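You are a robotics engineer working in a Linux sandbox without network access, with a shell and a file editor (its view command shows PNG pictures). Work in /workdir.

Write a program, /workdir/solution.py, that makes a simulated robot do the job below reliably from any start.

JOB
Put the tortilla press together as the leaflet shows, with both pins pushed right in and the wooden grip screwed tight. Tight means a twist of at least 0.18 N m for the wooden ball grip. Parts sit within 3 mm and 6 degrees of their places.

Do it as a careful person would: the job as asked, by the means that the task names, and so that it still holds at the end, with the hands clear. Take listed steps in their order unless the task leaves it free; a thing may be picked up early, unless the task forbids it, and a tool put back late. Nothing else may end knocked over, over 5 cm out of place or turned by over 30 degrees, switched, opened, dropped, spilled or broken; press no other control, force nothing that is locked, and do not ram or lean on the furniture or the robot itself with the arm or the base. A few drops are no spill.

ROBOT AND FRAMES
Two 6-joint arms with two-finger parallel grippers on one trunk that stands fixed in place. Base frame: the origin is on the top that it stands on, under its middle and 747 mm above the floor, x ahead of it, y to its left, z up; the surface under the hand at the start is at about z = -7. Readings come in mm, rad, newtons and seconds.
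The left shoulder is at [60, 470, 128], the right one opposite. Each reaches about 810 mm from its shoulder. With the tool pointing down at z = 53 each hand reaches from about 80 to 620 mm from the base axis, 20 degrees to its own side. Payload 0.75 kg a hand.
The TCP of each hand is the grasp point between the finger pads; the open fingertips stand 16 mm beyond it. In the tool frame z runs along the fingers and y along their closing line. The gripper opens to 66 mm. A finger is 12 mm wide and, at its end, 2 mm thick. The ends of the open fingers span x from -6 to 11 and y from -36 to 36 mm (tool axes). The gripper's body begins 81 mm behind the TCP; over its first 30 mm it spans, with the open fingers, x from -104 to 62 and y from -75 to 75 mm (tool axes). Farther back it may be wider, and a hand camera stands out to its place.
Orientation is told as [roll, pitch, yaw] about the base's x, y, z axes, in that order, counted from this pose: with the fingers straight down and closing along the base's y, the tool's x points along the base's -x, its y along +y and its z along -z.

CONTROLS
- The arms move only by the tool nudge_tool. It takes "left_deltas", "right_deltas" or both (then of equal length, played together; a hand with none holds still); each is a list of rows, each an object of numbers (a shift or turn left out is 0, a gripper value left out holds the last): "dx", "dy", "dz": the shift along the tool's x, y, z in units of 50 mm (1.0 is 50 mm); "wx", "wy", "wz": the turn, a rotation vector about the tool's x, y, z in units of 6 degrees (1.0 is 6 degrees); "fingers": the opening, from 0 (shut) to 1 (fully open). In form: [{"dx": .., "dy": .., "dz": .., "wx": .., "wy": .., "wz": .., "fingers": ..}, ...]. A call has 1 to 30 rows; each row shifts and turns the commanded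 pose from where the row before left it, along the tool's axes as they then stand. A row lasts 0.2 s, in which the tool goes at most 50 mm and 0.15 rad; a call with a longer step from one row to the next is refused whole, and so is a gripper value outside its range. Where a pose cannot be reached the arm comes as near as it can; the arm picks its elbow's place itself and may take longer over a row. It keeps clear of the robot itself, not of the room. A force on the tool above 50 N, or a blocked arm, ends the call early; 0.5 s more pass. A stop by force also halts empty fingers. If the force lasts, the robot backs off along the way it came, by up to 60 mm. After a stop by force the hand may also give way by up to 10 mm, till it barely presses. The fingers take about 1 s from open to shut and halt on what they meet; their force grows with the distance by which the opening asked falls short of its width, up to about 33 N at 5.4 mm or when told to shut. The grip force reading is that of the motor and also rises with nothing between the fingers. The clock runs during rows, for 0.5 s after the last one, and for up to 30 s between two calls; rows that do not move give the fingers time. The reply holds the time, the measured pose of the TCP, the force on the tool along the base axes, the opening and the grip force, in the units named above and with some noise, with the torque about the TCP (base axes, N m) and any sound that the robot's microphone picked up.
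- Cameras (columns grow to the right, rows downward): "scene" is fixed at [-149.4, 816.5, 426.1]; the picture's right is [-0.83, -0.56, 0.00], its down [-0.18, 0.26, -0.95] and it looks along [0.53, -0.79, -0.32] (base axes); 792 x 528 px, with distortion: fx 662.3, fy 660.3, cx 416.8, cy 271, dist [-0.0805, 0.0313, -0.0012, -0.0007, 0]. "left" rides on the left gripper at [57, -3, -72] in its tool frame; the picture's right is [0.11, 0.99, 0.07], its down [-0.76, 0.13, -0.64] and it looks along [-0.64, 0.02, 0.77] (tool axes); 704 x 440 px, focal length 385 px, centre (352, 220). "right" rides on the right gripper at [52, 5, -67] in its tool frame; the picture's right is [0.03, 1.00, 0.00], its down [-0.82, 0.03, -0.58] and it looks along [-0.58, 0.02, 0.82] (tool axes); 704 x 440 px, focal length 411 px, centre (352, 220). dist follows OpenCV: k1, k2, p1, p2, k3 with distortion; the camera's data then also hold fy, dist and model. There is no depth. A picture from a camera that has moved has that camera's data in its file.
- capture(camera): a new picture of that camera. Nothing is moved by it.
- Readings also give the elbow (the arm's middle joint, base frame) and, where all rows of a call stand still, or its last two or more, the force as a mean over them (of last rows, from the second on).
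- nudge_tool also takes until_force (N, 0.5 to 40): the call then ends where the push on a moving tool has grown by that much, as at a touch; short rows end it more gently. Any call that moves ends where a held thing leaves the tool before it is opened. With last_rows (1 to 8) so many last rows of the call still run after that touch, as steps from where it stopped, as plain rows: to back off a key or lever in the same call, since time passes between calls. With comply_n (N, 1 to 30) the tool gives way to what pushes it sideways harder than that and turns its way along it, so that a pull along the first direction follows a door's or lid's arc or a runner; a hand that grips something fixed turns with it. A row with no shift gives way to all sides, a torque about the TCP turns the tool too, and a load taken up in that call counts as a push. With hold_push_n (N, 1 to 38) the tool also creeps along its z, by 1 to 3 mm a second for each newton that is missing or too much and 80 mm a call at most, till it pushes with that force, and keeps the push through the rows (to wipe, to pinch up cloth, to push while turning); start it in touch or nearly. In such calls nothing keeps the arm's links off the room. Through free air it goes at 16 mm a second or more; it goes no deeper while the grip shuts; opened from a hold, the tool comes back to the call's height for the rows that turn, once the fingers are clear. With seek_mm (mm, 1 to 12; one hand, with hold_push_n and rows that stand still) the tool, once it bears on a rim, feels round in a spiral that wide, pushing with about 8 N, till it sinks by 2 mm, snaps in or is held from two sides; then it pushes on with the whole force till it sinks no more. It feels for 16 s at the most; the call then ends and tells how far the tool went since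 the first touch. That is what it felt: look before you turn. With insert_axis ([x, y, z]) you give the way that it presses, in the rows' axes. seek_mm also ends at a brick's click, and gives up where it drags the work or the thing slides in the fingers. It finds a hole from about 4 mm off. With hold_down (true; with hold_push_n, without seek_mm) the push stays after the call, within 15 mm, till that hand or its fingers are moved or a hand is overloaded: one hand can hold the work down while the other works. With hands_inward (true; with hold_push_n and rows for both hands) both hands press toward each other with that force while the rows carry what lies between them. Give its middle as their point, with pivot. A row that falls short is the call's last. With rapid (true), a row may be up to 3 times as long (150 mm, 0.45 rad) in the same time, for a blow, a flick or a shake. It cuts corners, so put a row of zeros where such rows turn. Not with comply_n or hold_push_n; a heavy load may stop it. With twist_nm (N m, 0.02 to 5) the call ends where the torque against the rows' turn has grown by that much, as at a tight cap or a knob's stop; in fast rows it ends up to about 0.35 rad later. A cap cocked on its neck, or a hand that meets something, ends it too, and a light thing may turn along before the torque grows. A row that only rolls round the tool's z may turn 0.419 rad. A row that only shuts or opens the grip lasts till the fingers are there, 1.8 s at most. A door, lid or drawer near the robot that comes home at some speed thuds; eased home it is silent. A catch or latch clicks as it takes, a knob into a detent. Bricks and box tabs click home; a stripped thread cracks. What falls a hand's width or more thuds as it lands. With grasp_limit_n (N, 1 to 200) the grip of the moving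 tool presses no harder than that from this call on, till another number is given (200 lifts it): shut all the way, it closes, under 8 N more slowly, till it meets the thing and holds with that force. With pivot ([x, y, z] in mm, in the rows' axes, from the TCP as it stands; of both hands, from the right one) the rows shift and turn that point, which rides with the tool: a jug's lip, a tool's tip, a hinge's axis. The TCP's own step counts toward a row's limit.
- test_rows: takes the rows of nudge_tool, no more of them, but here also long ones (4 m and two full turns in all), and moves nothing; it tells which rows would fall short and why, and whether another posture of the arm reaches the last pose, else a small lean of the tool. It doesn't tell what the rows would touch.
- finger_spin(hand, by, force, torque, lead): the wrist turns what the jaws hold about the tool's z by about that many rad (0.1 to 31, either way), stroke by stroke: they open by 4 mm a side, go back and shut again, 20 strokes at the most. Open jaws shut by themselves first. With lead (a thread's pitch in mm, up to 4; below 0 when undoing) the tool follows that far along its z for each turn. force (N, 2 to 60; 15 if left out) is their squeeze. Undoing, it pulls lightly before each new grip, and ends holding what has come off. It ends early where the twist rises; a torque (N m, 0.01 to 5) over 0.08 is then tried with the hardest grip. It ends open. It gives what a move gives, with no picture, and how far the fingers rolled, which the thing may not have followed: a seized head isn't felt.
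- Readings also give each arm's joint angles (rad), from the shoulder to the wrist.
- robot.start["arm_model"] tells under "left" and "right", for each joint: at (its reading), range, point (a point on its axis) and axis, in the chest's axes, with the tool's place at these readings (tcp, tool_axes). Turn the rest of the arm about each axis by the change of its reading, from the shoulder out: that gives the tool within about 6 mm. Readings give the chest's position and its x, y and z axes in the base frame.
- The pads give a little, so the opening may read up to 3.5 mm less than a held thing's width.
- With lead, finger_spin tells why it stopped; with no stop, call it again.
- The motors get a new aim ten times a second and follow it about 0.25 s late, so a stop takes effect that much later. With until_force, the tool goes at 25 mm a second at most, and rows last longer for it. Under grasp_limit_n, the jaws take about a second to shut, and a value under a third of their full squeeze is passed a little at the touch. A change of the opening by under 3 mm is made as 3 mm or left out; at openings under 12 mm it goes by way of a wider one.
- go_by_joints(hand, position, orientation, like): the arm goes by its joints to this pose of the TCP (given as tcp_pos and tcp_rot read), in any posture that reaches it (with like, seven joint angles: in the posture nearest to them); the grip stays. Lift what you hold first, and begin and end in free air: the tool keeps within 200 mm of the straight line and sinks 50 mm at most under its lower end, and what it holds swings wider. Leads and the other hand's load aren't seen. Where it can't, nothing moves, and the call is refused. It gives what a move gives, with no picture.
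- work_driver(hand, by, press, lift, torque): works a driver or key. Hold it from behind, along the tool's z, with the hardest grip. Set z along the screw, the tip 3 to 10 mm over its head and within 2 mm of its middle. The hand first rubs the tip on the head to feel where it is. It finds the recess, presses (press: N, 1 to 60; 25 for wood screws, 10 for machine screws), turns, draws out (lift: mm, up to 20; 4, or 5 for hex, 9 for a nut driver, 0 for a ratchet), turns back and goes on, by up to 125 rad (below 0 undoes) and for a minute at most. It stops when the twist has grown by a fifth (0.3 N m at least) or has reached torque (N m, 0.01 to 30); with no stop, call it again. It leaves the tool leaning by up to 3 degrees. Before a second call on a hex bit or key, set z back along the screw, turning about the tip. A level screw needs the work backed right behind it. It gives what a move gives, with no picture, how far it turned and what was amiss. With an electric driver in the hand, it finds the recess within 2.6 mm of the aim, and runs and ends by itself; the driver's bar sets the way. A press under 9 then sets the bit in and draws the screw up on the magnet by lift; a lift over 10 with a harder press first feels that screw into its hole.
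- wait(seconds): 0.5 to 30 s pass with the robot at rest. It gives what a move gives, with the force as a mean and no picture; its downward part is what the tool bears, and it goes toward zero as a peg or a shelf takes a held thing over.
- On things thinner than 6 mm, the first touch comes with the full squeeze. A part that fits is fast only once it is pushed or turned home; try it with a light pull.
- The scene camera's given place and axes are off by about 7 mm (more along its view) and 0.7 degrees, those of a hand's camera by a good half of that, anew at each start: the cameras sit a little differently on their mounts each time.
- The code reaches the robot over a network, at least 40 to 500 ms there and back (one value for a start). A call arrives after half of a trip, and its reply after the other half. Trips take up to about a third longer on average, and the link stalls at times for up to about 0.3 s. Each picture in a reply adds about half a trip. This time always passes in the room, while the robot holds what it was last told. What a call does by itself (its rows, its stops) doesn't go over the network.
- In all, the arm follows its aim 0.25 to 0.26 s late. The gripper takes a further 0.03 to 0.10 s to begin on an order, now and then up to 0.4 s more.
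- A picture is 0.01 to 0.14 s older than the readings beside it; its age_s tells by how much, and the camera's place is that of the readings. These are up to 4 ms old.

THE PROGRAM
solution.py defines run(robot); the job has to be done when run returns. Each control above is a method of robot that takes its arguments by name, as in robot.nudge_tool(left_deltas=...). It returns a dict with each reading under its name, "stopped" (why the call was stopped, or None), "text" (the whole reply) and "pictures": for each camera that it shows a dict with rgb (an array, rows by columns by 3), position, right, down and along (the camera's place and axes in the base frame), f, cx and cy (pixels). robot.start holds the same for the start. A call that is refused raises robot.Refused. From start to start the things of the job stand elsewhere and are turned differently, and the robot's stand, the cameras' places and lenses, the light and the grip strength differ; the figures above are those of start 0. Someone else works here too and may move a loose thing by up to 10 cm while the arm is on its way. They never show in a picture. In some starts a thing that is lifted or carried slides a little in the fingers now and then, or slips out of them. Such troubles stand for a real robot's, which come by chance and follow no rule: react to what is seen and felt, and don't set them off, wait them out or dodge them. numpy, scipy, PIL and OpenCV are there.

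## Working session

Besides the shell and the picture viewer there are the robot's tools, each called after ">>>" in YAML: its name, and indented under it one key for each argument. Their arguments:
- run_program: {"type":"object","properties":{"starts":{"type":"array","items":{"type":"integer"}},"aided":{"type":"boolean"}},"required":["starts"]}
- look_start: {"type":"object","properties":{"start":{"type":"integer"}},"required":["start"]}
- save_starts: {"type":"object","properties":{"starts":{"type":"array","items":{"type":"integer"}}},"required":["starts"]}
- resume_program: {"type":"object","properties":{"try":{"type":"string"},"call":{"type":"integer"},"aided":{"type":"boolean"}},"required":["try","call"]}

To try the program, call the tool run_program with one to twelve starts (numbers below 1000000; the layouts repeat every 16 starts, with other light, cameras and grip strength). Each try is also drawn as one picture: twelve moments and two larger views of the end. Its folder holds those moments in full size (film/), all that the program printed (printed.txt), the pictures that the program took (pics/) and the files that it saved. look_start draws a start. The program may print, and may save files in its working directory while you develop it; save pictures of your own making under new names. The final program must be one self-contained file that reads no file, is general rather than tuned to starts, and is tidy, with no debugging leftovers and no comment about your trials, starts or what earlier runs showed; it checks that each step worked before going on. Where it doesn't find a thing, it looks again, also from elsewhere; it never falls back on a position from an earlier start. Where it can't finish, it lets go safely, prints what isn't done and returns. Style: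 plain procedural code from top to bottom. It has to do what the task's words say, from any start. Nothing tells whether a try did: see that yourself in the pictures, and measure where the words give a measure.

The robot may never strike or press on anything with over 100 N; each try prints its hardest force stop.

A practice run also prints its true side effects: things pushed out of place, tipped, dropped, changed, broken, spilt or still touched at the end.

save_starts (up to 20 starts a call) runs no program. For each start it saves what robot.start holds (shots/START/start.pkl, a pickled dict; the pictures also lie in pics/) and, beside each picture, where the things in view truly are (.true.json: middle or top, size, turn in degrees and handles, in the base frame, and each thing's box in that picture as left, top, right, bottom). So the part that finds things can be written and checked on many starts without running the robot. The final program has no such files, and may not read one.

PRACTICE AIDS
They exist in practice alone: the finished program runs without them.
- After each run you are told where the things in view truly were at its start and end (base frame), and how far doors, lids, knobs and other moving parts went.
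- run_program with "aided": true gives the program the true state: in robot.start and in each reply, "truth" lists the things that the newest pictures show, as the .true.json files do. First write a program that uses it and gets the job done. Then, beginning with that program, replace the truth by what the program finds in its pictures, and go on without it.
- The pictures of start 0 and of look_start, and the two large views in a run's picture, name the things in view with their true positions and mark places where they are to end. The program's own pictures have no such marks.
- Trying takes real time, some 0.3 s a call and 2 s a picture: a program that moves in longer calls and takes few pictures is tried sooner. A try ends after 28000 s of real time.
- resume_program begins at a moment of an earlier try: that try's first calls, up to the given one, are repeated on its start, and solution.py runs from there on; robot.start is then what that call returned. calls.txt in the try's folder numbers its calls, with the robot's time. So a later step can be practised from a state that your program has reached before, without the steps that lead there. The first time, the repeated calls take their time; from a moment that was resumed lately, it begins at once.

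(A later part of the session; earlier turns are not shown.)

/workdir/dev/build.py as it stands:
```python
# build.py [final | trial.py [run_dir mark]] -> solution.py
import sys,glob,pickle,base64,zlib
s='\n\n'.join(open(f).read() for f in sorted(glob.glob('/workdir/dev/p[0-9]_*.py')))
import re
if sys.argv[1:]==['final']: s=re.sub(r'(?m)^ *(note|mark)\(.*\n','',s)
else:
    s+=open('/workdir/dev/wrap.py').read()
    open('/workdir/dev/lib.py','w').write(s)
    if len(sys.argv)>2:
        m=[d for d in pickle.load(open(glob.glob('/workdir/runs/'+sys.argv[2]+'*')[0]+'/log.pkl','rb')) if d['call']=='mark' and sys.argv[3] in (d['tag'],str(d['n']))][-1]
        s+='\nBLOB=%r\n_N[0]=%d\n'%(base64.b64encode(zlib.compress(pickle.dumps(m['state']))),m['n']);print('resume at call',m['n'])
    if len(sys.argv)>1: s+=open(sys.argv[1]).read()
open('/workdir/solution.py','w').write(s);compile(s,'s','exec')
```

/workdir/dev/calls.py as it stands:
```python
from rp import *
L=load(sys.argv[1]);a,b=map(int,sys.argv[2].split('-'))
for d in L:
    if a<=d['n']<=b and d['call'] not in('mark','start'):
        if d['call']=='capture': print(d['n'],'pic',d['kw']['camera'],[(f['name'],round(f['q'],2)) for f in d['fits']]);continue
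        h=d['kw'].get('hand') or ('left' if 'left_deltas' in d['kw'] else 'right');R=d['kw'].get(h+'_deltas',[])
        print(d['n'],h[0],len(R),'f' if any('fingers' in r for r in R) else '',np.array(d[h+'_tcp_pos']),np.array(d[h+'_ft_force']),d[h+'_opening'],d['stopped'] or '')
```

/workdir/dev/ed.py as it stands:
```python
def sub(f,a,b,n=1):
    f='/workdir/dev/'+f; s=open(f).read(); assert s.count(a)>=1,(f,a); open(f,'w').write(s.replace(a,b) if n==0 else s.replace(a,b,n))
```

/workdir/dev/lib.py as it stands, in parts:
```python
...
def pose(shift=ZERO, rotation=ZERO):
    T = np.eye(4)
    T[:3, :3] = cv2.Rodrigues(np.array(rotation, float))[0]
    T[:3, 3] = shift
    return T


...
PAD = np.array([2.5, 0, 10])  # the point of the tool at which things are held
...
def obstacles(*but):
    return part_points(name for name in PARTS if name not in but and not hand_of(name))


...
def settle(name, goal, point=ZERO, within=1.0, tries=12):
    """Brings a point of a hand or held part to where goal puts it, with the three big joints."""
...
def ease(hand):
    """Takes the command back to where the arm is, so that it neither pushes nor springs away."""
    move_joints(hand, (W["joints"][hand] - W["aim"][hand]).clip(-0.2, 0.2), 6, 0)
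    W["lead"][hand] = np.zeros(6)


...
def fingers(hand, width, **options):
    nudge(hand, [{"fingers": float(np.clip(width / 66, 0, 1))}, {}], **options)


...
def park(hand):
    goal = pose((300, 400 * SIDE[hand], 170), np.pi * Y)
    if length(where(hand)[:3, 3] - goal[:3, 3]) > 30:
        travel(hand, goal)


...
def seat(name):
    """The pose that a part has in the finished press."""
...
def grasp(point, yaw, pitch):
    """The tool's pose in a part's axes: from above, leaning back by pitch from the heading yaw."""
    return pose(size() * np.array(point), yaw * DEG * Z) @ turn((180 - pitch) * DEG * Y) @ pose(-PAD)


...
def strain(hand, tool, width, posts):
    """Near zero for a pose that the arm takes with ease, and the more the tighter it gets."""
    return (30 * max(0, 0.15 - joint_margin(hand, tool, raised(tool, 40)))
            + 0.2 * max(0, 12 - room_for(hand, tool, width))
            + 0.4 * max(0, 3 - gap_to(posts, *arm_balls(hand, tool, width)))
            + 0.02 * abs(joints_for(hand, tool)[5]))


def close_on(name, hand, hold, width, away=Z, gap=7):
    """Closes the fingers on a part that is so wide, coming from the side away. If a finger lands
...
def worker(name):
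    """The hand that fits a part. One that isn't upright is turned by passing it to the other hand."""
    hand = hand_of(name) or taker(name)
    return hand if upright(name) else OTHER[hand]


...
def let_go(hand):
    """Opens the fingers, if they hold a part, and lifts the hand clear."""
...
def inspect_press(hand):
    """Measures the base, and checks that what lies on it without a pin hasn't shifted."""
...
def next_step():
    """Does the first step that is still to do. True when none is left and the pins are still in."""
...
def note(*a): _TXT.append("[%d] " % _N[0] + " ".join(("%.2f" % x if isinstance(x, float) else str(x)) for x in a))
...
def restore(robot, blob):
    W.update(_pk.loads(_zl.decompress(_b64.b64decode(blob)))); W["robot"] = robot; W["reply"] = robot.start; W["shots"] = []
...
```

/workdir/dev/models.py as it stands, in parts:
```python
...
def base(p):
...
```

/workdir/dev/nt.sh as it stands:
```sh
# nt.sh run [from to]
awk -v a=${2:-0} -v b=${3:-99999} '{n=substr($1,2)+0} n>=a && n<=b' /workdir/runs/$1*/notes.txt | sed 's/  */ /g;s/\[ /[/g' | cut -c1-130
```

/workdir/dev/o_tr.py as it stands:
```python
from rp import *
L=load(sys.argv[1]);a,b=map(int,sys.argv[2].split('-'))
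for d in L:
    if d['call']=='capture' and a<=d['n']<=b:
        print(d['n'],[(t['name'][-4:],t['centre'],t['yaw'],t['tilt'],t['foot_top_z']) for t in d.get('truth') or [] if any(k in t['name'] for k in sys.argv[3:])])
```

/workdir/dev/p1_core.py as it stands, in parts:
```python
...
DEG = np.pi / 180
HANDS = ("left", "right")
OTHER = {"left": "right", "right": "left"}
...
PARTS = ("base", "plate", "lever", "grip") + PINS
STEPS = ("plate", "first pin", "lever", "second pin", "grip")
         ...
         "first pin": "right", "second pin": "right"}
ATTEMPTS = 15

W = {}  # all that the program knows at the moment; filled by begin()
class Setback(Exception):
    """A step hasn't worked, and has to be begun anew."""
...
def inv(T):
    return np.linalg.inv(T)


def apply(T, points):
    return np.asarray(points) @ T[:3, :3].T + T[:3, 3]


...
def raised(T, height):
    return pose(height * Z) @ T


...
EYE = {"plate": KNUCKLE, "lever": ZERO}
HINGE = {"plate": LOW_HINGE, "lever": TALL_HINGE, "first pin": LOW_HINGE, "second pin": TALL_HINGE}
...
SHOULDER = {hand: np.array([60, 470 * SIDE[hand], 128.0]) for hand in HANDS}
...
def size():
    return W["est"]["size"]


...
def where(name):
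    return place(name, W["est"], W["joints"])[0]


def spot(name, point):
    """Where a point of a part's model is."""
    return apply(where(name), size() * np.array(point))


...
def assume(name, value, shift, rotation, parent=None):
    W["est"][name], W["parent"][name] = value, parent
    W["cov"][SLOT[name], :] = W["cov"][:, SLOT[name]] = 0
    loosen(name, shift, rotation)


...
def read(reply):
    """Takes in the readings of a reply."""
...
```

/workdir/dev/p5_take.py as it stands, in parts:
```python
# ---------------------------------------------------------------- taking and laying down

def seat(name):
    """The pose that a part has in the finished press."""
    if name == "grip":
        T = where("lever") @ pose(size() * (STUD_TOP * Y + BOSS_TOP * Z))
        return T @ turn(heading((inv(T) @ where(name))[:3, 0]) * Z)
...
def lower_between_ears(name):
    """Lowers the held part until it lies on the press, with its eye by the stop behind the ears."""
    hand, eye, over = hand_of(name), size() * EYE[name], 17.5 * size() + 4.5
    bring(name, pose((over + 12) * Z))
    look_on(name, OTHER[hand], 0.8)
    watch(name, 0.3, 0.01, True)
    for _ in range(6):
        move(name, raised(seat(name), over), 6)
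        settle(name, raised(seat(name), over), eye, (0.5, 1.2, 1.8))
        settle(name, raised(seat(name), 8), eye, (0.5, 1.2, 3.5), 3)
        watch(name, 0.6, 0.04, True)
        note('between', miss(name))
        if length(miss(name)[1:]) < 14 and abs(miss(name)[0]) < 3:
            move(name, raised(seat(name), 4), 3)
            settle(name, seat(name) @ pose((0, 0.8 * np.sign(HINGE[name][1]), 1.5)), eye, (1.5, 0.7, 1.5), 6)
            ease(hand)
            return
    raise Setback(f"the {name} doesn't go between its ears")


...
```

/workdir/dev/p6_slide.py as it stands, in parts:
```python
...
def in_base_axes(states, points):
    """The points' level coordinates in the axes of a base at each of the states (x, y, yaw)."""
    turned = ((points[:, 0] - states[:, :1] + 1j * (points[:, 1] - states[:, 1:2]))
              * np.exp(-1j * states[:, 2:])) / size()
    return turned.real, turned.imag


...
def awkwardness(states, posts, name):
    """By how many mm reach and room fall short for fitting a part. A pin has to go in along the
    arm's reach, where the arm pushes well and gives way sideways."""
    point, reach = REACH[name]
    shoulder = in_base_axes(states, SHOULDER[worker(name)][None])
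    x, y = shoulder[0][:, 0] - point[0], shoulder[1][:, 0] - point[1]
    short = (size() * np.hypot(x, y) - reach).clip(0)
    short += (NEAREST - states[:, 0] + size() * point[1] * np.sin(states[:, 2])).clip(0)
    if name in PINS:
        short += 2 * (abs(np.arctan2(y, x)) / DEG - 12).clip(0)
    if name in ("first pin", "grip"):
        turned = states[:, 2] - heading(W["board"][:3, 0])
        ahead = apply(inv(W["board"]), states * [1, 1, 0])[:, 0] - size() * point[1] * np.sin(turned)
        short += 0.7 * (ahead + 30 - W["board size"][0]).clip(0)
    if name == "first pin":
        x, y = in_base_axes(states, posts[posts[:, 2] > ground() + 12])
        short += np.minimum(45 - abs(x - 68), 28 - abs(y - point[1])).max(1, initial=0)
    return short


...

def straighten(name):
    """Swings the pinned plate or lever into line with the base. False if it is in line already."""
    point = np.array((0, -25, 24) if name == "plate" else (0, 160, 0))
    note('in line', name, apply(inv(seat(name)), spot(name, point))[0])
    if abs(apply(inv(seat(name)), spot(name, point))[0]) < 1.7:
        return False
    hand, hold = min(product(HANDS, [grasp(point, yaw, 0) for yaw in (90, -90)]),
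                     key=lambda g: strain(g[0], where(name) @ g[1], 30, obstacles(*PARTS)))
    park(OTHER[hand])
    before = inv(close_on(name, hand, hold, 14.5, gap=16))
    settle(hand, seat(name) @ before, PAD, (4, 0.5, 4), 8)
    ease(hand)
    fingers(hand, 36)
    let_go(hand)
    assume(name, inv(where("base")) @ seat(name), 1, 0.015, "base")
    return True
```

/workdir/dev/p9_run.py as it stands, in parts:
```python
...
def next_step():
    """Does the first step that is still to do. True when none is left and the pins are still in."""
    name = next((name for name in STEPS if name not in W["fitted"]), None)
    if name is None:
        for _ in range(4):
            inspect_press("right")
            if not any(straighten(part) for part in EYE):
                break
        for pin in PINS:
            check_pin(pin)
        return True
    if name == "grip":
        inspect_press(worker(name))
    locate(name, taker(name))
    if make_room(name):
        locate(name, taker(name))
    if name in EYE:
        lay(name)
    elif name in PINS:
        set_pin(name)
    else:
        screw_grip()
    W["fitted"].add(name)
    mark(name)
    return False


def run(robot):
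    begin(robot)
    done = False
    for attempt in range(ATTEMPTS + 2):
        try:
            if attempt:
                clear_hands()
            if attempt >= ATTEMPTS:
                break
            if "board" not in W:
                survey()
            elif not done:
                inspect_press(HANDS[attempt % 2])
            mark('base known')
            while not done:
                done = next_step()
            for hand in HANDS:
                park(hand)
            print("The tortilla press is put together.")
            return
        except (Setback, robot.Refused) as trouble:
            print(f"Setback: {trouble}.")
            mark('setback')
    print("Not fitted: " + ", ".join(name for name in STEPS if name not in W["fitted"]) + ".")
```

```bash
cd /workdir/dev; cat > /tmp/e.py <<'EOF'
import sys; sys.path.insert(0,'/workdir/dev')
from ed import sub
s=open('p6_slide.py').read()
a=s.index('def straighten')
s=s[:a]+'''def straighten(name, within):
    """Swings the pinned plate or lever into line with the base. False if it is in line already.
    A lever that has slid off the plate's rib is lifted back on to it."""
    point = np.array((0, -25, 24) if name == "plate" else (0, 155, 1.5))
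    aside, _, above = apply(inv(seat(name)), spot(name, point)) - size() * point
    note('in line', name, aside, above)
    if abs(aside) < within:
        return False
    hand, hold = min(product(HANDS, [grasp(point, yaw, 0) for yaw in (90, -90)]),
                     key=lambda g: strain(g[0], where(name) @ g[1], 30, obstacles(*PARTS)))
    park(OTHER[hand])
    in_hand = close_on(name, hand, hold, 14.5, gap=16 if name == "plate" else 7)
    goal = seat(name) @ inv(in_hand)
    if name == "lever" and above < -2:
        for height, sideways in ((4, 40), (4, 2), (1, 2)):
            settle(hand, raised(goal, height), PAD, (4, sideways, 2), 5)
    settle(hand, goal, PAD, (4, 0.5, 4), 8)
    ease(hand)
    fingers(hand, 36)
    let_go(hand)
    assume(name, inv(where("base")) @ seat(name), 1, 0.015, "base")
    return True


def line_up():
    """Takes up the play of the hinges, so that plate and lever lie along the middle of the base."""
    for _ in range(6):
        inspect_press("right")
        if not (straighten("lever", 6) or straighten("plate", 1.7) or straighten("lever", 1.7)):
            return
    raise Setback("the plate and the lever don't stay in line")
'''
open('p6_slide.py','w').write(s)
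sub('p6_slide.py','''    if name in ("first pin", "grip"):
''','''    if name in EYE:
        x, y = in_base_axes(states, SHOULDER[OTHER[worker(name)]][None])
        short += 2 * (abs(np.arctan2(x, y * np.sign(HINGE[name][1])))[:, 0] / DEG - 132).clip(0)
    if name in ("first pin", "grip"):
''')
sub('p6_slide.py','''    arm's reach, where the arm pushes well and gives way sideways."""''','''    arm's reach, where the arm pushes well and gives way sideways. The ears that take the plate
    or the lever must not face away from the hand that looks on."""''')
sub('p9_run.py','''        for _ in range(4):
            inspect_press("right")
            if not any(straighten(part) for part in EYE):
                break
''','''        line_up()
''')
sub('p9_run.py','''    print("Not fitted: " + ", ".join(name for name in STEPS if name not in W["fitted"]) + ".")''','''    undone = ["fitting the " + name for name in STEPS if name not in W["fitted"]]
    print("Not done: " + ", ".join(undone + ["lining up and checking the parts"]) + ".")''')
sub('p1_core.py','ATTEMPTS = 15','ATTEMPTS = 20')
EOF
python3 /tmp/e.py; python3 build.py; cat t_grip.py | head -20; sh nt.sh 042_start92 600 1030 | grep -v "located\|not seen" | cut -c1-90 | awk '{printf "%s; ", $0}'
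```

```text
def neck_miss():
    return apply(inv(where("lever")), spot("grip", ZERO)) - size() * STUD_TOP
def on_stud(height):
    T = where("lever") @ pose(size() * STUD_TOP + height * Z)
    return T @ turn(heading((inv(T) @ where("grip"))[:3, 0]) * Z)
def wg():
    loosen_in_hand("grip", 0.6, 0.02)
    loosen("base", (0.3, 0.3, 0), 0.004 * Z)
    for eye in HANDS[::-1]:
        s = snap(eye)
        for p in ("base", "lever", "grip"): see(s, p)
    print(_N[0], 'miss', neck_miss(), 'tilt', (inv(where("lever")) @ where("grip"))[:2, 2] / DEG, 'inhand', W["est"]["grip"][:3, 3], W["est"]["grip"][:2, 2] / DEG, W["reply"]["left_ft_force"], opening("left"))

def tq(): return np.round(where("left")[:3, :3].T @ W["reply"]["left_ft_torque"], 3).tolist()
def roll(by, rate=0.4, **o):
    n = int(np.ceil(abs(by) / rate))
    return nudge("left", [{"wz": by / n / (6 * DEG)}] * n, **o)
def tr():
    snap("right"); t = truth("grip"); b = truth("base")
[602] slide [282.7 -0.9 4.6] ('right', -98, 7, array([246.4, 68.1]), -96); [606] steady left [220. 330. 24.7] -4.95; [615] pressing [0.1 -0.2 0.3] [-3.2 2.8 17.3]; [625] closed on base 1.40 [-0.2 0. 0.2]; [632] ! stopped in row 5 (right hand): the held thing left the tool; the commanded pose is; [652] lies plate 45 [-0.4 -0.9 0.5] [0.4 -0.3 -3.8]; [652] slid [214.8 75.7 -75. ]; [652] slide [214.8 75.7 -75. ] ('left', 103, 8, array([254.8, 45.7]), -110); [655] steady right [145. -320. 24.9] -4.21; [663] pressing [1.2 1.6 -0.1] [-0.6 0.3 14.3]; [672] closed on base 1.40 [0.4 0.2 1.1]; [697] lies plate 61 [0.6 -0.8 0.9] [0.2 0. -4.5]; [697] slid [245.4 40.6 -109.4]; [713] closed on first pin -1.60 [0.6 0.7 -1.2]; [715] == first pin held t=1383; [731] entered [3.8 0.3 -0.1]; [733] push [-42.5 0.2 -1.3] 12 [245. 39.7 -109.4]; [735] push [-42.5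 0.2 -1.8] 9 [245. 39.9 -109.4]; [735] hold down [-36.1 45.4 30.9] 19; [743] pressing [-2.8 -0. -0.7] [-4.2 15. 42.3]; [746] push [-40.9 0. -0. ] 11 [245.3 40.2 -109.5]; [748] push [-39.8 -0.1 -0.1] 20 [245.4 39.9 -109.4]; [750] push [-38. -0.2 -0.2] 21 [245.3 40. -109.4]; [752] push [-36. -0.2 -0.2] 13 [245.4 40.1 -109.4]; [754] push [-33. -0. -0.1] 16 [245.7 40.2 -109.6]; [756] push [-28.9 0.4 -0.3] 7 [245.5 39.9 -109.5]; [758] push [-25.7 0.4 -0. ] 8 [245.5 39.7 -109.4]; [760] push [-21.1 0.2 -0.2] 24 [245.5 40. -109.3]; [762] push [-16.4 0. -0.3] 27 [245.7 39.8 -109.3]; [764] push [-10.7 -0.1 -0.3] 25 [245.9 40. -109.4]; [766] push [-5.1 -0. -0.1] 33 [245.4 40.1 -109.3]; [768] push [-4.4 -0.1 -0.2] 35 [245.6 40.2 -109.3]; [770] push [-2. -0. -0.] 36 [245.9 40.1 -109.3]; [772] push [-0.5 -0. 0.1] 40 [246.1 39.9 -109.2]; [774] push [-0.6 -0.1 -0. ] 43 [246.2 39.9 -109.1]; [783] checked first pin [-1.2 -0. 0.3]; [783] == first pin t=1452; [802] closed on lever 1.10 [-0.4 -0.2 -0.8]; [804] == lever held t=1491; [821] between [-0.7 0.1 9. ]; [833] lies lever 17 [-0.9 1.3 0.1] [0.2 -0.4 0.1]; [833] == lever t=1529; [848] closed on second pin -1.30 [0.6 0.4 0.1]; [850] == second pin held t=1556; [864] entered [3.6 -0.3 0.8]; [866] push [-42.6 -0. 1.8] 11 [246. 40.4 -109.2]; [868] push [-40. 0.3 -0.2] 13 [245.9 40.2 -109.3]; [870] push [-38.6 0.3 -0.2] 2 [246. 40.4 -109.4]; [872] push [-36.1 0.3 -0.1] 8 [245.8 40.8 -109.5]; [874] push [-32.3 0.4 -0. ] 15 [245.9 41. -109.6]; [876] push [-29.3 0.4 -0. ] 15 [245.8 41.4 -109.9]; [878] push [-29. 0.5 0. ] 17 [245.5 42.4 -110.5]; [880] push [-28.8 0.4 -0.1] 14 [245.5 44.3 -111.9]; [880] hold down [-53.6 -14.4 30.9] 22; [888] pressing [-0.7 -0.4 -0.4] [2.8 3.5 34.9]; [891] push [-29.2 0.3 -0.1] 4 [245.4 44.8 -112.2]; [893] push [-29.3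 0.3 -0.1] 13 [245.3 45. -112.2]; [895] push [-29.4 0.3 -0.2] 18 [245.2 45. -112.5]; [897] push [-29.3 0.4 -0.2] 12 [244.5 45.4 -113.2]; [899] push [-29.4 0.4 -0. ] 19 [244.2 45.7 -113.6]; [901] push [-29.2 0.4 -0.3] 28 [243.3 46.4 -114.5]; [908] == setback t=1615; [925] lies plate 38 [1.2 0.3 0.6] [0.1 -0.3 -1.8]; [925] == base known t=1646; [945] closed on lever 1.10 [-0.6 0.3 -0.9]; [947] == lever held t=1699; [961] between [-0.7 -0. 9.6]; [969] lies lever 22 [0.8 -0.4 0.1] [0.1 -2.9 0.1]; [969] == lever t=1722; [985] closed on second pin -1.20 [0.2 -0.2 -0. ]; [987] == second pin held t=1753; [1002] entered [4.6 0.3 0.7]; [1004] push [-40.8 0.2 0.1] 12 [242.7 47.3 -114.8]; [1006] push [-38.3 0.2 0.1] 15 [242.9 47.4 -114.7]; [1008] push [-34.6 0.2 0.1] 15 [242.8 47.3 -114.7]; [1010] push [-30.9 0.3 0.1] 15 [242.8 47.3 -114.7]; [1012] push [-27.2 0.2 0. ] 14 [242.9 47.7 -114.6]; [1014] push [-21. 0.2 -0.1] 14 [242.9 47.3 -114.7]; [1016] push [-14.1 0.1 -0. ] 15 [242.9 47.2 -114.7]; [1018] push [-10.3 0.2 -0. ] 18 [243.1 47.7 -114.7]; [1020] push [-2.7 0.2 -0.1] 15 [243.1 47.6 -114.7]; [1022] push [-0.7 0.3 0.1] 18 [243.1 48.5 -115.3]; [1024] push [-0.7 0.2 0.1] 18 [243.4 49.8 -116.1]; [1030] checked second pin [-0.5 -0.5 -0.3]; [1030] == second pin t=1794; 
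```

```bash
cd /workdir/dev; for r in ../runs/04[012]*; do echo -n "${r: -2} "; awk '/lies lever/{l=l" "$0} /== lever held/{l=""} /entered/{if(l!=""){print l; l=""}} /== setback/{print "SB"} /== second pin t/{exit}' $r/notes.txt | sed -E 's/\[[0-9]+\] lies lever [A-Za-z0-9]+ (\[[^]]*\]) \[[^]]*\]/\1/g; s/  */ /g' | tr '\n' '|' | cut -c1-140; echo; done; cat > t_end.py <<'EOF'

def trial(robot):
    restore(robot, BLOB)
    print(next_step())
    for hand in HANDS:
        park(hand)
EOF
python3 build.py t_end.py 042_start86 grip
```

```text
50 SB| [ 0.3 1.1 -0.3]|

57  [-0.7 -0.5 0.2]|

62 SB| [ 0.3 -2.9 -1.4]|

64 SB| [-0.4 0.9 0.8]|

65  [0.1 1. 0.3] [ 0.6 0.7 -0.2]|

66 SB|SB| [-0.1 -0.5 0.1]|

67  [-0.1 -0.5 -1.3]|

68  [ 0. -0.5 0.8]|

69  [-0.2 -0. -0. ]|

70 SB| [ 0.8 -2. -1.8]|

71  [-0.5 1. 0.6]|

72 SB| [ 0.2 -0.1 0.6]|

73 SB| [ 0.1 0.4 -0.1]|

74  [-1.2 -0.5 0.1]|

75  [-0.1 0.2 0.2]|

76  [-0.1 0.1 -1.4]|

77  [-0.4 1.3 0.6]|SB| [-0.1 -1. -0.5]|

78  [-0.7 0.3 -0.1]|

79 SB| [-1. 0.3 0.2]|

80 SB|SB| [-0.9 -0. 0.3]|

81  [ 0.5 -0.5 -0.2] [ 0.2 -0.7 -0.3]|SB|

82 SB| [-0.4 0.2 0.5] [0.6 1.3 0. ]|SB|SB|SB|SB| [ 0.5 -0.6 0.1] [-0.1 -0.7 0.2] [ 0.4 -1.2 0.1]|SB|SB| [ 0.5 -1.3 0.1] [ 0.1 -0.9 0.1]|SB| [-0

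83  [-0.7 -1.2 -0.4]|SB|

84  [ 0.2 -1. 0.2]|

82  [-0.1 0.2 -0.4]|

85 SB| [-0.1 -0.6 0.3]|

86  [ 0.5 -0.3 -0.1]|

87  [-0.1 1.7 0.3]|

88 SB| [-0.1 0.6 0. ] [ 0. 0.6 -0.1]|SB|

89  [-0.5 1.6 -0.4] [-1.1 0.1 -0.3]|

90  [ 0.3 1.5 -0. ]|

91  [ 0.3 1.3 -0.1]|

92 SB|SB|SB|SB|SB|SB|SB|SB| [-0.9 1.3 0.1]|SB| [ 0.8 -0.4 0.1]|

93  [ 0.4 1. -0.2]|

94  [ 0.4 1.3 -0. ]|

95  [ 0. 0.4 -0.7]|

resume at call 482
```

>>> resume_program:
  try: "042_start86"
  call: 482
  aided: true

```text
start 86: the program ran to its end; ended at 906 s after 90 calls; force stops 0; side effects: none; picture: runs/043_start86/film.png
truly, at the start (base frame, mm): tortilla press base middle [321.0, 100.0, 37.0], turned -77.0 degrees; press top plate middle [384.0, 275.0, 18.0], turned -81.0 degrees; hinge pin middle [311.0, -198.0, 25.0], turned 22.0 degrees; press lever middle [369.0, -94.0, 25.0], turned -100.0 degrees; hinge pin middle [429.0, -196.0, 14.0], turned -114.0 degrees; wooden ball grip middle [320.0, 429.0, 23.0], turned -123.0 degrees; green drying board middle [333.0, 80.0, 8.0], turned -89.0 degrees; tortilla press leaflet middle [600.0, 113.0, 128.0], turned -90.0 degrees
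truly, at the end (base frame, mm): tortilla press base middle [278.0, 46.0, 37.0], turned -96.0 degrees; press top plate middle [292.0, 45.0, 38.0], turned -97.0 degrees; hinge pin middle [177.0, 46.0, 61.0], turned -97.0 degrees; press lever middle [283.0, 45.0, 64.0], turned -97.0 degrees; wooden ball grip middle [385.0, 33.0, 84.0], turned 21.0 degrees; green drying board middle [334.0, 81.0, 8.0], turned -89.0 degrees; tortilla press leaflet middle [600.0, 113.0, 128.0], turned -90.0 degrees
True
```

```bash
cd /workdir/dev; sh nt.sh 043_start86; cat > /tmp/e.py <<'EOF'
import sys; sys.path.insert(0,'/workdir/dev')
from ed import sub
sub('p5_take.py','settle(name, seat(name) @ pose((0, 0.8 * np.sign(HINGE[name][1]), 1.5)), eye, (1.5, 0.7, 1.5), 6)','settle(name, seat(name) @ pose((0, TOWARD_STOP[name], 1.5)), eye, (1.5, 0.7, 1.5), 6)')
sub('p5_take.py','''laying down

def seat''','''laying down

TOWARD_STOP = {"plate": 0.8, "lever": -1.2}  # how far behind its hinge an eye is set down


def seat''')
EOF
python3 /tmp/e.py; python3 build.py; cp p*.py ../old/
```

```text
[487] located base True [-1.3 0.4 0. ] [0. -0. 1.] [0.39, 0.43]
[487] lies lever 24 [-0.6 -0.4 -0.9] [-1.7 0.7 3.7]
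[487] lies plate 57 [0.5 -0.1 0.4] [0.1 -0. 3.6]
[487] in line lever -10.91 -5.60
[501] closed on lever -0.50 [-0.1 0.1 2.9]
[521] located base True [0.9 -0.5 0. ] [0. -0. 1.] [0.41, 0.39]
[521] lies lever 28 [0.7 -0.2 -0.4] [0.1 -0.2 0.6]
[521] lies plate 45 [1. -0. 0.5] [0.2 -0.1 3.3]
[521] in line lever -1.01 -0.02
[521] in line plate 8.35 0.14
[534] closed on plate 0.80 [-0.7 0.3 -1.4]
[548] located base True [-0.1 -0.4 0. ] [0. -0. 1.] [0.44, 0.37]
[548] lies lever 26 [-0.7 0.2 -0.5] [0.2 -0.6 1.3]
[548] lies plate 45 [0.3 0.2 0.8] [0.2 -0. -0.9]
[548] in line lever -4.43 0.13
[548] in line plate -1.76 0.27
[559] closed on plate -0.50 [0.6 0.2 -0.6]
[567] located base True [-0.3 0.3 -0. ] [0. -0. 1.] [0.43, 0.36]
[567] lies lever 27 [-1. 0.2 -0.6] [0.2 -0.6 -0.5]
[567] lies plate 40 [0.6 0.2 0.7] [0.2 -0.1 -0.6]
[567] in line lever 0.48 0.10
[567] in line plate -0.86 0.18
[567] in line lever 0.48 0.10
[569] checked first pin [-1. 0.2 0.2]
[571] checked second pin [-0.5 -0. -0. ]
[572] == end t=906
[572] cpu 13 s
```

>>> run_program:
  starts: [96,97,98,99,100,101,102,103,104,105,107,108]
  aided: true

```text
start 96: the program ran to its end; ended at 954 s after 547 calls; force stops 0; side effects: none; picture: runs/044_start96/film.png
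truly, at the start (base frame, mm): tortilla press base middle [298.0, -46.0, 34.0], turned -80.0 degrees; press top plate middle [251.0, 152.0, 15.0], turned 121.0 degrees; hinge pin middle [330.0, -316.0, 17.0], turned -80.0 degrees; press lever middle [335.0, -199.0, 22.0], turned 102.0 degrees; hinge pin middle [422.0, -388.0, 11.0], turned -157.0 degrees; wooden ball grip middle [351.0, 332.0, 20.0], turned -158.0 degrees; window sash middle [690.0, 624.0, 568.0], turned to 0.0 degrees (shut 0.0, open 80.0)
truly, at the end (base frame, mm): tortilla press base middle [251.0, 20.0, 34.0], turned -105.0 degrees; press top plate middle [264.0, 16.0, 34.0], turned -105.0 degrees; hinge pin middle [155.0, 35.0, 56.0], turned -104.0 degrees; press lever middle [256.0, 18.0, 59.0], turned -106.0 degrees; hinge pin middle [341.0, -16.0, 31.0], turned -105.0 degrees; wooden ball grip middle [350.0, -8.0, 79.0], turned -64.0 degrees; green drying board middle [312.0, -43.0, 5.0], turned -80.0 degrees; tortilla press leaflet middle [567.0, 38.0, 125.0], turned -80.0 degrees
truly, parts that move: window sash turns from 0 (shut) to 80 (open) degrees: 0 at the start, 0 to 0 on the way, 0 at the end
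Setback: the second pin is no longer where it was.
The tortilla press is put together.

start 97: the program ran to its end; ended at 1022 s after 527 calls; force stops 0; side effects: none; picture: runs/044_start97/film.png
truly, at the start (base frame, mm): tortilla press base middle [342.0, 61.0, 35.0], turned -89.0 degrees; press top plate middle [329.0, 295.0, 16.0], turned -134.0 degrees; hinge pin middle [370.0, -180.0, 12.0], turned -102.0 degrees; press lever middle [360.0, -86.0, 22.0], turned -88.0 degrees; hinge pin middle [476.0, -208.0, 12.0], turned -14.0 degrees; wooden ball grip middle [470.0, 315.0, 21.0], turned 127.0 degrees; green drying board middle [352.0, 77.0, 6.0], turned -88.0 degrees; tortilla press leaflet middle [622.0, 91.0, 126.0], turned -88.0 degrees
truly, at the end (base frame, mm): tortilla press base middle [311.0, 70.0, 35.0], turned -98.0 degrees; press top plate middle [325.0, 68.0, 35.0], turned -98.0 degrees; press lever middle [317.0, 70.0, 60.0], turned -98.0 degrees; hinge pin middle [406.0, 45.0, 32.0], turned -99.0 degrees; wooden ball grip middle [415.0, 55.0, 80.0], turned -60.0 degrees; green drying board middle [353.0, 80.0, 6.0], turned -88.0 degrees; tortilla press leaflet middle [622.0, 91.0, 126.0], turned -88.0 degrees
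The tortilla press is put together.

start 98: the program ran to its end; ended at 1143 s after 604 calls; force stops 0; side effects: none; picture: runs/044_start98/film.png
truly, at the start (base frame, mm): tortilla press base middle [255.0, 41.0, 40.0], turned -100.0 degrees; press top plate middle [318.0, 270.0, 21.0], turned 157.0 degrees; press lever middle [256.0, -132.0, 26.0], turned -62.0 degrees; hinge pin middle [313.0, -302.0, 17.0], turned -2.0 degrees; wooden ball grip middle [414.0, 377.0, 26.0], turned -169.0 degrees; green drying board middle [264.0, 45.0, 11.0], turned -101.0 degrees; tortilla press leaflet middle [525.0, -15.0, 131.0], turned -102.0 degrees; brown carton back bottom flap middle [41.0, 9.0, -133.0], turned to 0.0 degrees (shut 90.0, open 0.0); brown carton right bottom flap middle [38.0, -26.0, -140.0], turned to -0.0 degrees (shut 90.0, open 0.0)
truly, at the end (base frame, mm): tortilla press base middle [251.0, 73.0, 40.0], turned -119.0 degrees; press top plate middle [263.0, 66.0, 41.0], turned -119.0 degrees; hinge pin middle [159.0, 112.0, 63.0], turned -119.0 degrees; press lever middle [256.0, 71.0, 66.0], turned -119.0 degrees; hinge pin middle [332.0, 16.0, 37.0], turned -119.0 degrees; wooden ball grip middle [344.0, 23.0, 86.0], turned 151.0 degrees; grey serving board middle [256.0, 357.0, -140.0], turned -98.0 degrees; green drying board middle [265.0, 46.0, 11.0], turned -101.0 degrees
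truly, parts that move: brown carton back bottom flap turns from 90 (shut) to 0 (open) degrees: 0 at the start, 0 to 0 on the way, 0 at the end; brown carton right bottom flap turns from 90 (shut) to 0 (open) degrees: -0 at the start, -0 to -0 on the way, -0 at the end
Setback: the second pin doesn't go through its hinge.
The tortilla press is put together.

start 99: the simulator could not run this start; take another

start 100: the program ran to its end; ended at 833 s after 501 calls; force stops 0; side effects: none; picture: runs/044_start100/film.png
truly, at the start (base frame, mm): tortilla press base middle [313.0, 49.0, 42.0], turned -98.0 degrees; press top plate middle [385.0, 271.0, 22.0], turned -33.0 degrees; hinge pin middle [311.0, -319.0, 18.0], turned 162.0 degrees; press lever middle [328.0, -120.0, 28.0], turned 93.0 degrees; hinge pin middle [339.0, -256.0, 18.0], turned -154.0 degrees; wooden ball grip middle [425.0, 436.0, 27.0], turned -163.0 degrees; green drying board middle [320.0, 64.0, 11.0], turned -90.0 degrees
truly, at the end (base frame, mm): tortilla press base middle [280.0, 46.0, 42.0], turned -94.0 degrees; press top plate middle [295.0, 46.0, 43.0], turned -95.0 degrees; hinge pin middle [383.0, 27.0, 39.0], turned -95.0 degrees; press lever middle [286.0, 46.0, 70.0], turned -94.0 degrees; hinge pin middle [175.0, 42.0, 66.0], turned -94.0 degrees; wooden ball grip middle [392.0, 38.0, 91.0], turned -137.0 degrees; green drying board middle [320.0, 65.0, 11.0], turned -90.0 degrees; tortilla press leaflet middle [592.0, 85.0, 131.0], turned -89.0 degrees
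The tortilla press is put together.

start 101: the program ran to its end; ended at 747 s after 516 calls; force stops 0; side effects: none; picture: runs/044_start101/film.png
truly, at the start (base frame, mm): tortilla press base middle [249.0, -53.0, 37.0], turned -72.0 degrees; press top plate middle [214.0, 124.0, 19.0], turned -81.0 degrees; hinge pin middle [280.0, -339.0, 15.0], turned 9.0 degrees; press lever middle [308.0, -218.0, 25.0], turned 109.0 degrees; hinge pin middle [419.0, -389.0, 15.0], turned 49.0 degrees; wooden ball grip middle [205.0, 316.0, 24.0], turned 22.0 degrees; window sash middle [610.0, 599.0, 572.0], turned to 0.0 degrees (shut 0.0, open 80.0); green drying board middle [255.0, -48.0, 9.0], turned -76.0 degrees
truly, at the end (base frame, mm): tortilla press base middle [212.0, 7.0, 37.0], turned -108.0 degrees; press top plate middle [225.0, 3.0, 38.0], turned -108.0 degrees; hinge pin middle [118.0, 26.0, 59.0], turned -108.0 degrees; press lever middle [217.0, 6.0, 63.0], turned -108.0 degrees; hinge pin middle [300.0, -33.0, 34.0], turned -108.0 degrees; wooden ball grip middle [310.0, -24.0, 82.0], turned 177.0 degrees; green drying board middle [256.0, -47.0, 9.0], turned -76.0 degrees
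truly, parts that move: window sash turns from 0 (shut) to 80 (open) degrees: 0 at the start, 0 to 0 on the way, 0 at the end
The tortilla press is put together.

start 102: the program ran to its end; ended at 1063 s after 569 calls; force stops 0; side effects: none; picture: runs/044_start102/film.png
truly, at the start (base frame, mm): tortilla press base middle [321.0, 100.0, 37.0], turned -77.0 degrees; press top plate middle [384.0, 275.0, 18.0], turned -81.0 degrees; hinge pin middle [311.0, -198.0, 25.0], turned 22.0 degrees; press lever middle [369.0, -94.0, 25.0], turned -100.0 degrees; hinge pin middle [426.0, -194.0, 14.0], turned -114.0 degrees; wooden ball grip middle [320.0, 429.0, 23.0], turned -123.0 degrees; green drying board middle [333.0, 80.0, 8.0], turned -89.0 degrees; tortilla press leaflet middle [600.0, 113.0, 128.0], turned -90.0 degrees
truly, at the end (base frame, mm): tortilla press base middle [282.0, 45.0, 37.0], turned -95.0 degrees; press top plate middle [295.0, 44.0, 38.0], turned -95.0 degrees; hinge pin middle [180.0, 44.0, 61.0], turned -96.0 degrees; press lever middle [287.0, 46.0, 64.0], turned -94.0 degrees; hinge pin middle [381.0, 26.0, 35.0], turned -96.0 degrees; wooden ball grip middle [389.0, 38.0, 84.0], turned 23.0 degrees; green drying board middle [334.0, 81.0, 8.0], turned -89.0 degrees; tortilla press leaflet middle [600.0, 113.0, 128.0], turned -90.0 degrees
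Setback: the first pin is no longer where it was.
The tortilla press is put together.

start 103: the program ran to its end; ended at 1031 s after 563 calls; force stops 0; side effects: none; picture: runs/044_start103/film.png
truly, at the start (base frame, mm): tortilla press base middle [314.0, -23.0, 38.0], turned -80.0 degrees; press top plate middle [271.0, 191.0, 17.0], turned -125.0 degrees; hinge pin middle [389.0, -360.0, 13.0], turned 44.0 degrees; press lever middle [408.0, -178.0, 24.0], turned 119.0 degrees; hinge pin middle [467.0, -353.0, 13.0], turned 98.0 degrees
truly, at the end (base frame, mm): tortilla press base middle [290.0, 19.0, 38.0], turned -115.0 degrees; press top plate middle [303.0, 13.0, 39.0], turned -115.0 degrees; hinge pin middle [380.0, -36.0, 35.0], turned -116.0 degrees; press lever middle [295.0, 17.0, 66.0], turned -115.0 degrees; hinge pin middle [189.0, 53.0, 62.0], turned -115.0 degrees; wooden ball grip middle [391.0, -29.0, 87.0], turned -95.0 degrees; green drying board middle [319.0, -27.0, 6.0], turned -77.0 degrees
Setback: the first pin isn't right in.
The tortilla press is put together.

start 104: the program ran to its end; ended at 967 s after 627 calls; force stops 0; side effects: none; picture: runs/044_start104/film.png
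truly, at the start (base frame, mm): tortilla press base middle [327.0, 37.0, 34.0], turned -104.0 degrees; press top plate middle [355.0, 254.0, 15.0], turned 113.0 degrees; hinge pin middle [262.0, -189.0, 12.0], turned 39.0 degrees; press lever middle [339.0, -143.0, 22.0], turned -96.0 degrees; hinge pin middle [386.0, -318.0, 12.0], turned -153.0 degrees; wooden ball grip middle [410.0, 366.0, 21.0], turned -96.0 degrees; green drying board middle [333.0, 22.0, 6.0], turned -92.0 degrees; tortilla press leaflet middle [602.0, 110.0, 126.0], turned -91.0 degrees
truly, at the end (base frame, mm): tortilla press base middle [286.0, 38.0, 34.0], turned -99.0 degrees; press top plate middle [299.0, 34.0, 35.0], turned -99.0 degrees; hinge pin middle [378.0, 13.0, 31.0], turned -99.0 degrees; press lever middle [291.0, 37.0, 59.0], turned -99.0 degrees; hinge pin middle [190.0, 43.0, 56.0], turned -98.0 degrees; wooden ball grip middle [386.0, 22.0, 79.0], turned 58.0 degrees; green drying board middle [334.0, 23.0, 6.0], turned -92.0 degrees; tortilla press leaflet middle [602.0, 110.0, 126.0], turned -91.0 degrees
Setback: the second pin isn't right in.
The tortilla press is put together.

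start 105: the program ran to its end; ended at 1111 s after 680 calls; force stops 0; side effects: none; picture: runs/044_start105/film.png
truly, at the start (base frame, mm): tortilla press base middle [274.0, -59.0, 40.0], turned -93.0 degrees; press top plate middle [243.0, 132.0, 21.0], turned -118.0 degrees; hinge pin middle [341.0, -282.0, 18.0], turned -8.0 degrees; press lever middle [319.0, -216.0, 28.0], turned 103.0 degrees; hinge pin middle [391.0, -363.0, 18.0], turned 20.0 degrees; wooden ball grip middle [147.0, 276.0, 27.0], turned 23.0 degrees; window sash middle [641.0, 589.0, 574.0], turned to 0.0 degrees (shut 0.0, open 80.0)
truly, at the end (base frame, mm): tortilla press base middle [217.0, -17.0, 40.0], turned -89.0 degrees; press top plate middle [231.0, -16.0, 41.0], turned -89.0 degrees; hinge pin middle [120.0, -28.0, 62.0], turned -89.0 degrees; press lever middle [223.0, -16.0, 66.0], turned -89.0 degrees; hinge pin middle [314.0, -26.0, 37.0], turned -90.0 degrees; wooden ball grip middle [321.0, -14.0, 86.0], turned -115.0 degrees; green drying board middle [277.0, -59.0, 12.0], turned -78.0 degrees
truly, parts that move: window sash turns from 0 (shut) to 80 (open) degrees: 0 at the start, 0 to 0 on the way, 0 at the end
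Setback: the lever has slipped from the fingers.
Setback: the lever has slipped from the fingers.
Setback: the lever has slipped from the fingers.
Setback: the first pin isn't right in.
The tortilla press is put together.

start 107: the program ran to its end; ended at 884 s after 577 calls; force stops 0; side effects: none; picture: runs/044_start107/film.png
truly, at the start (base frame, mm): tortilla press base middle [288.0, -23.0, 35.0], turned 66.0 degrees; press top plate middle [302.0, 226.0, 15.0], turned 69.0 degrees; hinge pin middle [224.0, -220.0, 11.0], turned -110.0 degrees; press lever middle [244.0, -141.0, 22.0], turned -106.0 degrees; hinge pin middle [299.0, -316.0, 11.0], turned 117.0 degrees; wooden ball grip middle [442.0, 427.0, 12.0], turned 9.0 degrees; green drying board middle [267.0, 3.0, 5.0], turned -100.0 degrees; tortilla press leaflet middle [546.0, -30.0, 125.0], turned -102.0 degrees
truly, at the end (base frame, mm): tortilla press base middle [267.0, 67.0, 35.0], turned -110.0 degrees; press top plate middle [280.0, 61.0, 36.0], turned -109.0 degrees; hinge pin middle [361.0, 21.0, 32.0], turned -110.0 degrees; press lever middle [273.0, 64.0, 63.0], turned -110.0 degrees; wooden ball grip middle [372.0, 29.0, 84.0], turned 17.0 degrees; green drying board middle [268.0, 4.0, 5.0], turned -100.0 degrees; tortilla press leaflet middle [546.0, -30.0, 125.0], turned -102.0 degrees
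Setback: the first pin isn't right in.
The tortilla press is put together.

start 108: the program ran to its end; ended at 1570 s after 796 calls; force stops 0; side effects: none; picture: runs/044_start108/film.png
truly, at the start (base frame, mm): tortilla press base middle [275.0, -2.0, 39.0], turned 5.0 degrees; press top plate middle [355.0, 244.0, 19.0], turned -6.0 degrees; hinge pin middle [288.0, -339.0, 16.0], turned -176.0 degrees; press lever middle [412.0, -130.0, 19.0], turned -8.0 degrees; hinge pin middle [340.0, -266.0, 16.0], turned 23.0 degrees; wooden ball grip middle [293.0, 379.0, 25.0], turned -1.0 degrees
truly, at the end (base frame, mm): tortilla press base middle [233.0, -6.0, 39.0], turned -91.0 degrees; press top plate middle [247.0, -6.0, 40.0], turned -92.0 degrees; hinge pin middle [132.0, -14.0, 62.0], turned -91.0 degrees; press lever middle [239.0, -6.0, 65.0], turned -91.0 degrees; hinge pin middle [334.0, -19.0, 36.0], turned -91.0 degrees; wooden ball grip middle [341.0, -7.0, 86.0], turned 116.0 degrees; green drying board middle [283.0, 45.0, 9.0], turned -96.0 degrees
Setback: the lever can't be made out.
Setback: the first pin is no longer where it was.
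The tortilla press is put together.
```

```bash
cd /workdir/dev; sh nt.sh 044_start105 | grep -B4 -m3 "== setback"; echo; sh nt.sh 044_start108 | grep -v "push\|not seen" | grep -B22 -A6 -m1 setback; echo; sh nt.sh 044_start98 | grep -v "not seen" | grep -B22 -m1 setback
```

```text
[304] slid [218.8 -18. -88.8]
[312] located lever True [1. 0.1 0.6] [-0. -0. 1.] [0.5, 0.59, 0.41, 0.47]
[322] closed on lever 0.90 [0.5 -1. 1. ]
[323] ! stopped in row 5 (right hand): the held thing left the tool; the commanded pose is now the measured one
[323] == setback t=543
--
[336] == base known t=564
[344] located lever True [2.4 -0.1 -31.8] [-0. -0. 1.] [0.53, 0.55, 0.46, 0.55]
[353] closed on lever 0.90 [0. -0.4 1.2]
[354] ! stopped in row 5 (right hand): the held thing left the tool; the commanded pose is now the measured one
[354] == setback t=601
--
[366] == base known t=620
[376] located lever True [-0.1 -2.2 -31.7] [-0. -0. 1.] [0.52, 0.53, 0.44, 0.53]
[389] closed on lever 0.90 [-0.7 -0.3 0.6]
[390] ! stopped in row 5 (right hand): the held thing left the tool; the commanded pose is now the measured one
[390] == setback t=668

[22] located base True [0.6 -0.7 2.2] [-0. 0. 1.] [0.29, 0.39]
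[27] located base True [-0.5 2.8 1.8] [-0. 0. 1.] [0.38, 0.44]
[27] == base known t=69
[31] located plate True [5.2 -4.7 0.9] [0. -0. 1.] [0.61, 0.57]
[33] ! right hand out of reach, approached as far as the arm can: row 17 (row 17: the arm would meet the robot's body; short by 8.
[40] located lever True [11.3 16.8 -11.7] [1. 0. 0.] [0.13, 0.1, 0.27, 0.27]
[43] ! right hand out of reach, approached as far as the arm can: row 5 (row 5: the arm would meet the robot's body; short by 4.0 
[48] located lever False [0. 0. 0.] [1. 0. 0.] [0.12, 0.12, 0.19, 0.2]
[64] located lever True [12.6 15.8 -7.5] [-0.2 -0. 1. ] [0.13, 0.13, 0.27, 0.34]
[72] located lever True [-3.2 50.2 16.7] [0.3 0. 1. ] [0.29, 0.41, 0.12, 0.03]
[80] located lever True [29. 196.7 -18.5] [-1. 0. 0.1] [0.22, 0.15, 0.33, 0.0]
[88] located lever True [-3.7 -39.7 1.3] [-1. 0. 0.1] [0.1, 0.19, 0.39, 0.1]
[88] == setback t=222
[97] located base True [-0. -0.7 0.3] [-0. 0. 1.] [0.29, 0.39]
[97] == base known t=252
[102] located plate True [-0.3 0.3 0.1] [0. -0. 1.] [0.61, 0.56]
[110] located lever True [-27.2 -104.4 16.7] [-1. -0. 0.1] [0.2, 0.43, 0.19, 0.0]
[118] located lever True [7.5 -22.9 -15. ] [1. 0. 0.2] [0.26, 0.21, 0.25, 0.41]
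[118] slide [272.1 -3.4 4.9] ('right', -97, 7, array([289.6, -3.8]), 22)

[221] closed on lever 0.60 [0.1 0. 1.2]
[223] == lever held t=444
[237] between [-1.4 0.5 10.2]
[249] lies lever 16 [-0.1 1. 0.2] [0.3 0.4 -1.3]
[249] == lever t=482
[255] located second pin True [-2.9 1.7 1.7] [-0. 0. 1.] [0.34, 0.3]
[267] closed on second pin -1.30 [0.2 0.7 -0.4]
[269] == second pin held t=526
[284] entered [3.4 -0.1 -0.1]
[286] push [-40.5 0.3 -0.1] 11 [250.5 63.8 -109.4]
[288] push [-38.2 0.2 -0. ] 12 [250.8 64.3 -109.8]
[290] push [-37.7 0.3 -0. ] 10 [251. 65.8 -110.8]
[292] push [-37.5 0.2 0. ] 13 [251.1 66.6 -111.5]
[292] hold down [-52.5 -14.1 30.3] 15
[299] pressing [-2.4 2. -0.1] [4.3 -0.8 28.2]
[302] push [-36.6 0.1 -0.2] 15 [251.1 66.8 -111.7]
[304] push [-33.6 0.3 -0. ] 1 [250.9 67. -111.6]
[306] push [-31.1 0.4 0. ] 15 [251. 66.5 -111.7]
[308] push [-28.6 0.4 0. ] 18 [251. 67.4 -111.7]
[310] push [-28.5 0.5 -0. ] 20 [250.1 67.9 -112.5]
[312] push [-28.4 0.6 -0.1] 24 [248.9 68.4 -114. ]
[314] push [-28.3 0.7 0. ] 24 [247.8 68.9 -115.4]
[319] == setback t=598
```

```bash
cd /workdir/dev; python3 rp.py 0.5 044_start108:33-48,58-72; python3 o_tr.py 044_start108 1-130 lever | awk 'NR%6==1' | cut -c1-120; sh nt.sh 044_start108 118 520 | grep "lever\|slid\|setback"; python3 calls.py 044_start105 320-324
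```

```text
2 [('ever', [412.0, -130.0, 19.0], -8.0, 0, [6.0, 32.0])]
15 [('ever', [412.0, -130.0, 19.0], -8.0, 0, [6.0, 32.0])]
29 [('ever', [412.0, -130.0, 19.0], -8.0, 0, [6.0, 32.0])]
42 [('ever', [412.0, -130.0, 19.0], -8.0, 0, [6.0, 32.0])]
54 [('ever', [412.0, -130.0, 19.0], -8.0, 0, [6.0, 32.0])]
66 [('ever', [412.0, -130.0, 19.0], -8.0, 0, [6.0, 32.0])]
78 [('ever', [412.0, -130.0, 19.0], -8.0, 0, [6.0, 32.0])]
95 [('ever', [412.0, -130.0, 19.0], -8.0, 0, [6.0, 32.0])]
108 [('ever', [412.0, -130.0, 19.0], -8.0, 0, [6.0, 32.0])]
120 [('ever', [412.0, -130.0, 19.0], -8.0, 0, [6.0, 32.0])]
[118] located lever True [7.5 -22.9 -15. ] [1. 0. 0.2] [0.26, 0.21, 0.25, 0.41]
[118] slide [272.1 -3.4 4.9] ('right', -97, 7, array([289.6, -3.8]), 22)
[162] slid [291.4 -3.8 20.2]
[216] located lever True [-22.9 -125.4 5.7] [-1. -0. 0.3] [0.43, 0.35, 0.0, 0.13]
[224] located lever True [-1.1 -3.1 -4.4] [-1. -0. -0.] [0.1, 0.38, 0.14, 0.2]
[240] located lever True [113. -120.9 -37. ] [0.1 0. 1. ] [0.27, 0.39, 0.44, 0.38]
[249] located lever True [6.1 5.1 0.1] [0. 0. 1.] [0.36, 0.33, 0.4, 0.31]
[249] slide [294.1 -5.4 20. ] ('left', -99, 8, array([244.1, 74.6]), -110)
[295] slid [197.9 38.3 -50. ]
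[295] slide [197.9 38.3 -50. ] ('right', 99, 8, array([277.9, -1.7]), -115)
[341] slid [267.9 -9.9 -111.4]
[349] == setback t=788
[450] located lever True [15.6 -4.3 -6.4] [-1. 0. -0.] [0.32, 0.41, 0.36, 0.27]
[450] slide [271.4 -6.1 -110.9] ('left', -98, 8, array([231.4, -16.1]), -91)
[496] slid [232.1 -14.2 -90.8]
[504] located lever True [0.7 -1.2 -0.2] [-1. 0. -0.] [0.35, 0.39, 0.34, 0.31]
320 r 3  [ 316.3 -220.    39.2] [-0.8 -2.1  0.5] 27.0 
321 r 1  [ 316.2 -219.5   38.5] [-1.7 -2.4  0.5] 27.0 
322 r 2 f [ 316.2 -219.3   37.6] [-3.1 -2.   1.3] 14.0 
323 r 5  [ 315.8 -218.8   68.6] [-1.5 -0.5 -0.1] 0.0 stopped in row 5 (right hand): the held thing left the tool; the commanded pose is now the measured one
324 r 2 f [ 316.2 -219.3   68.6] [-0.9 -1.1  0.2] 28.1 
```

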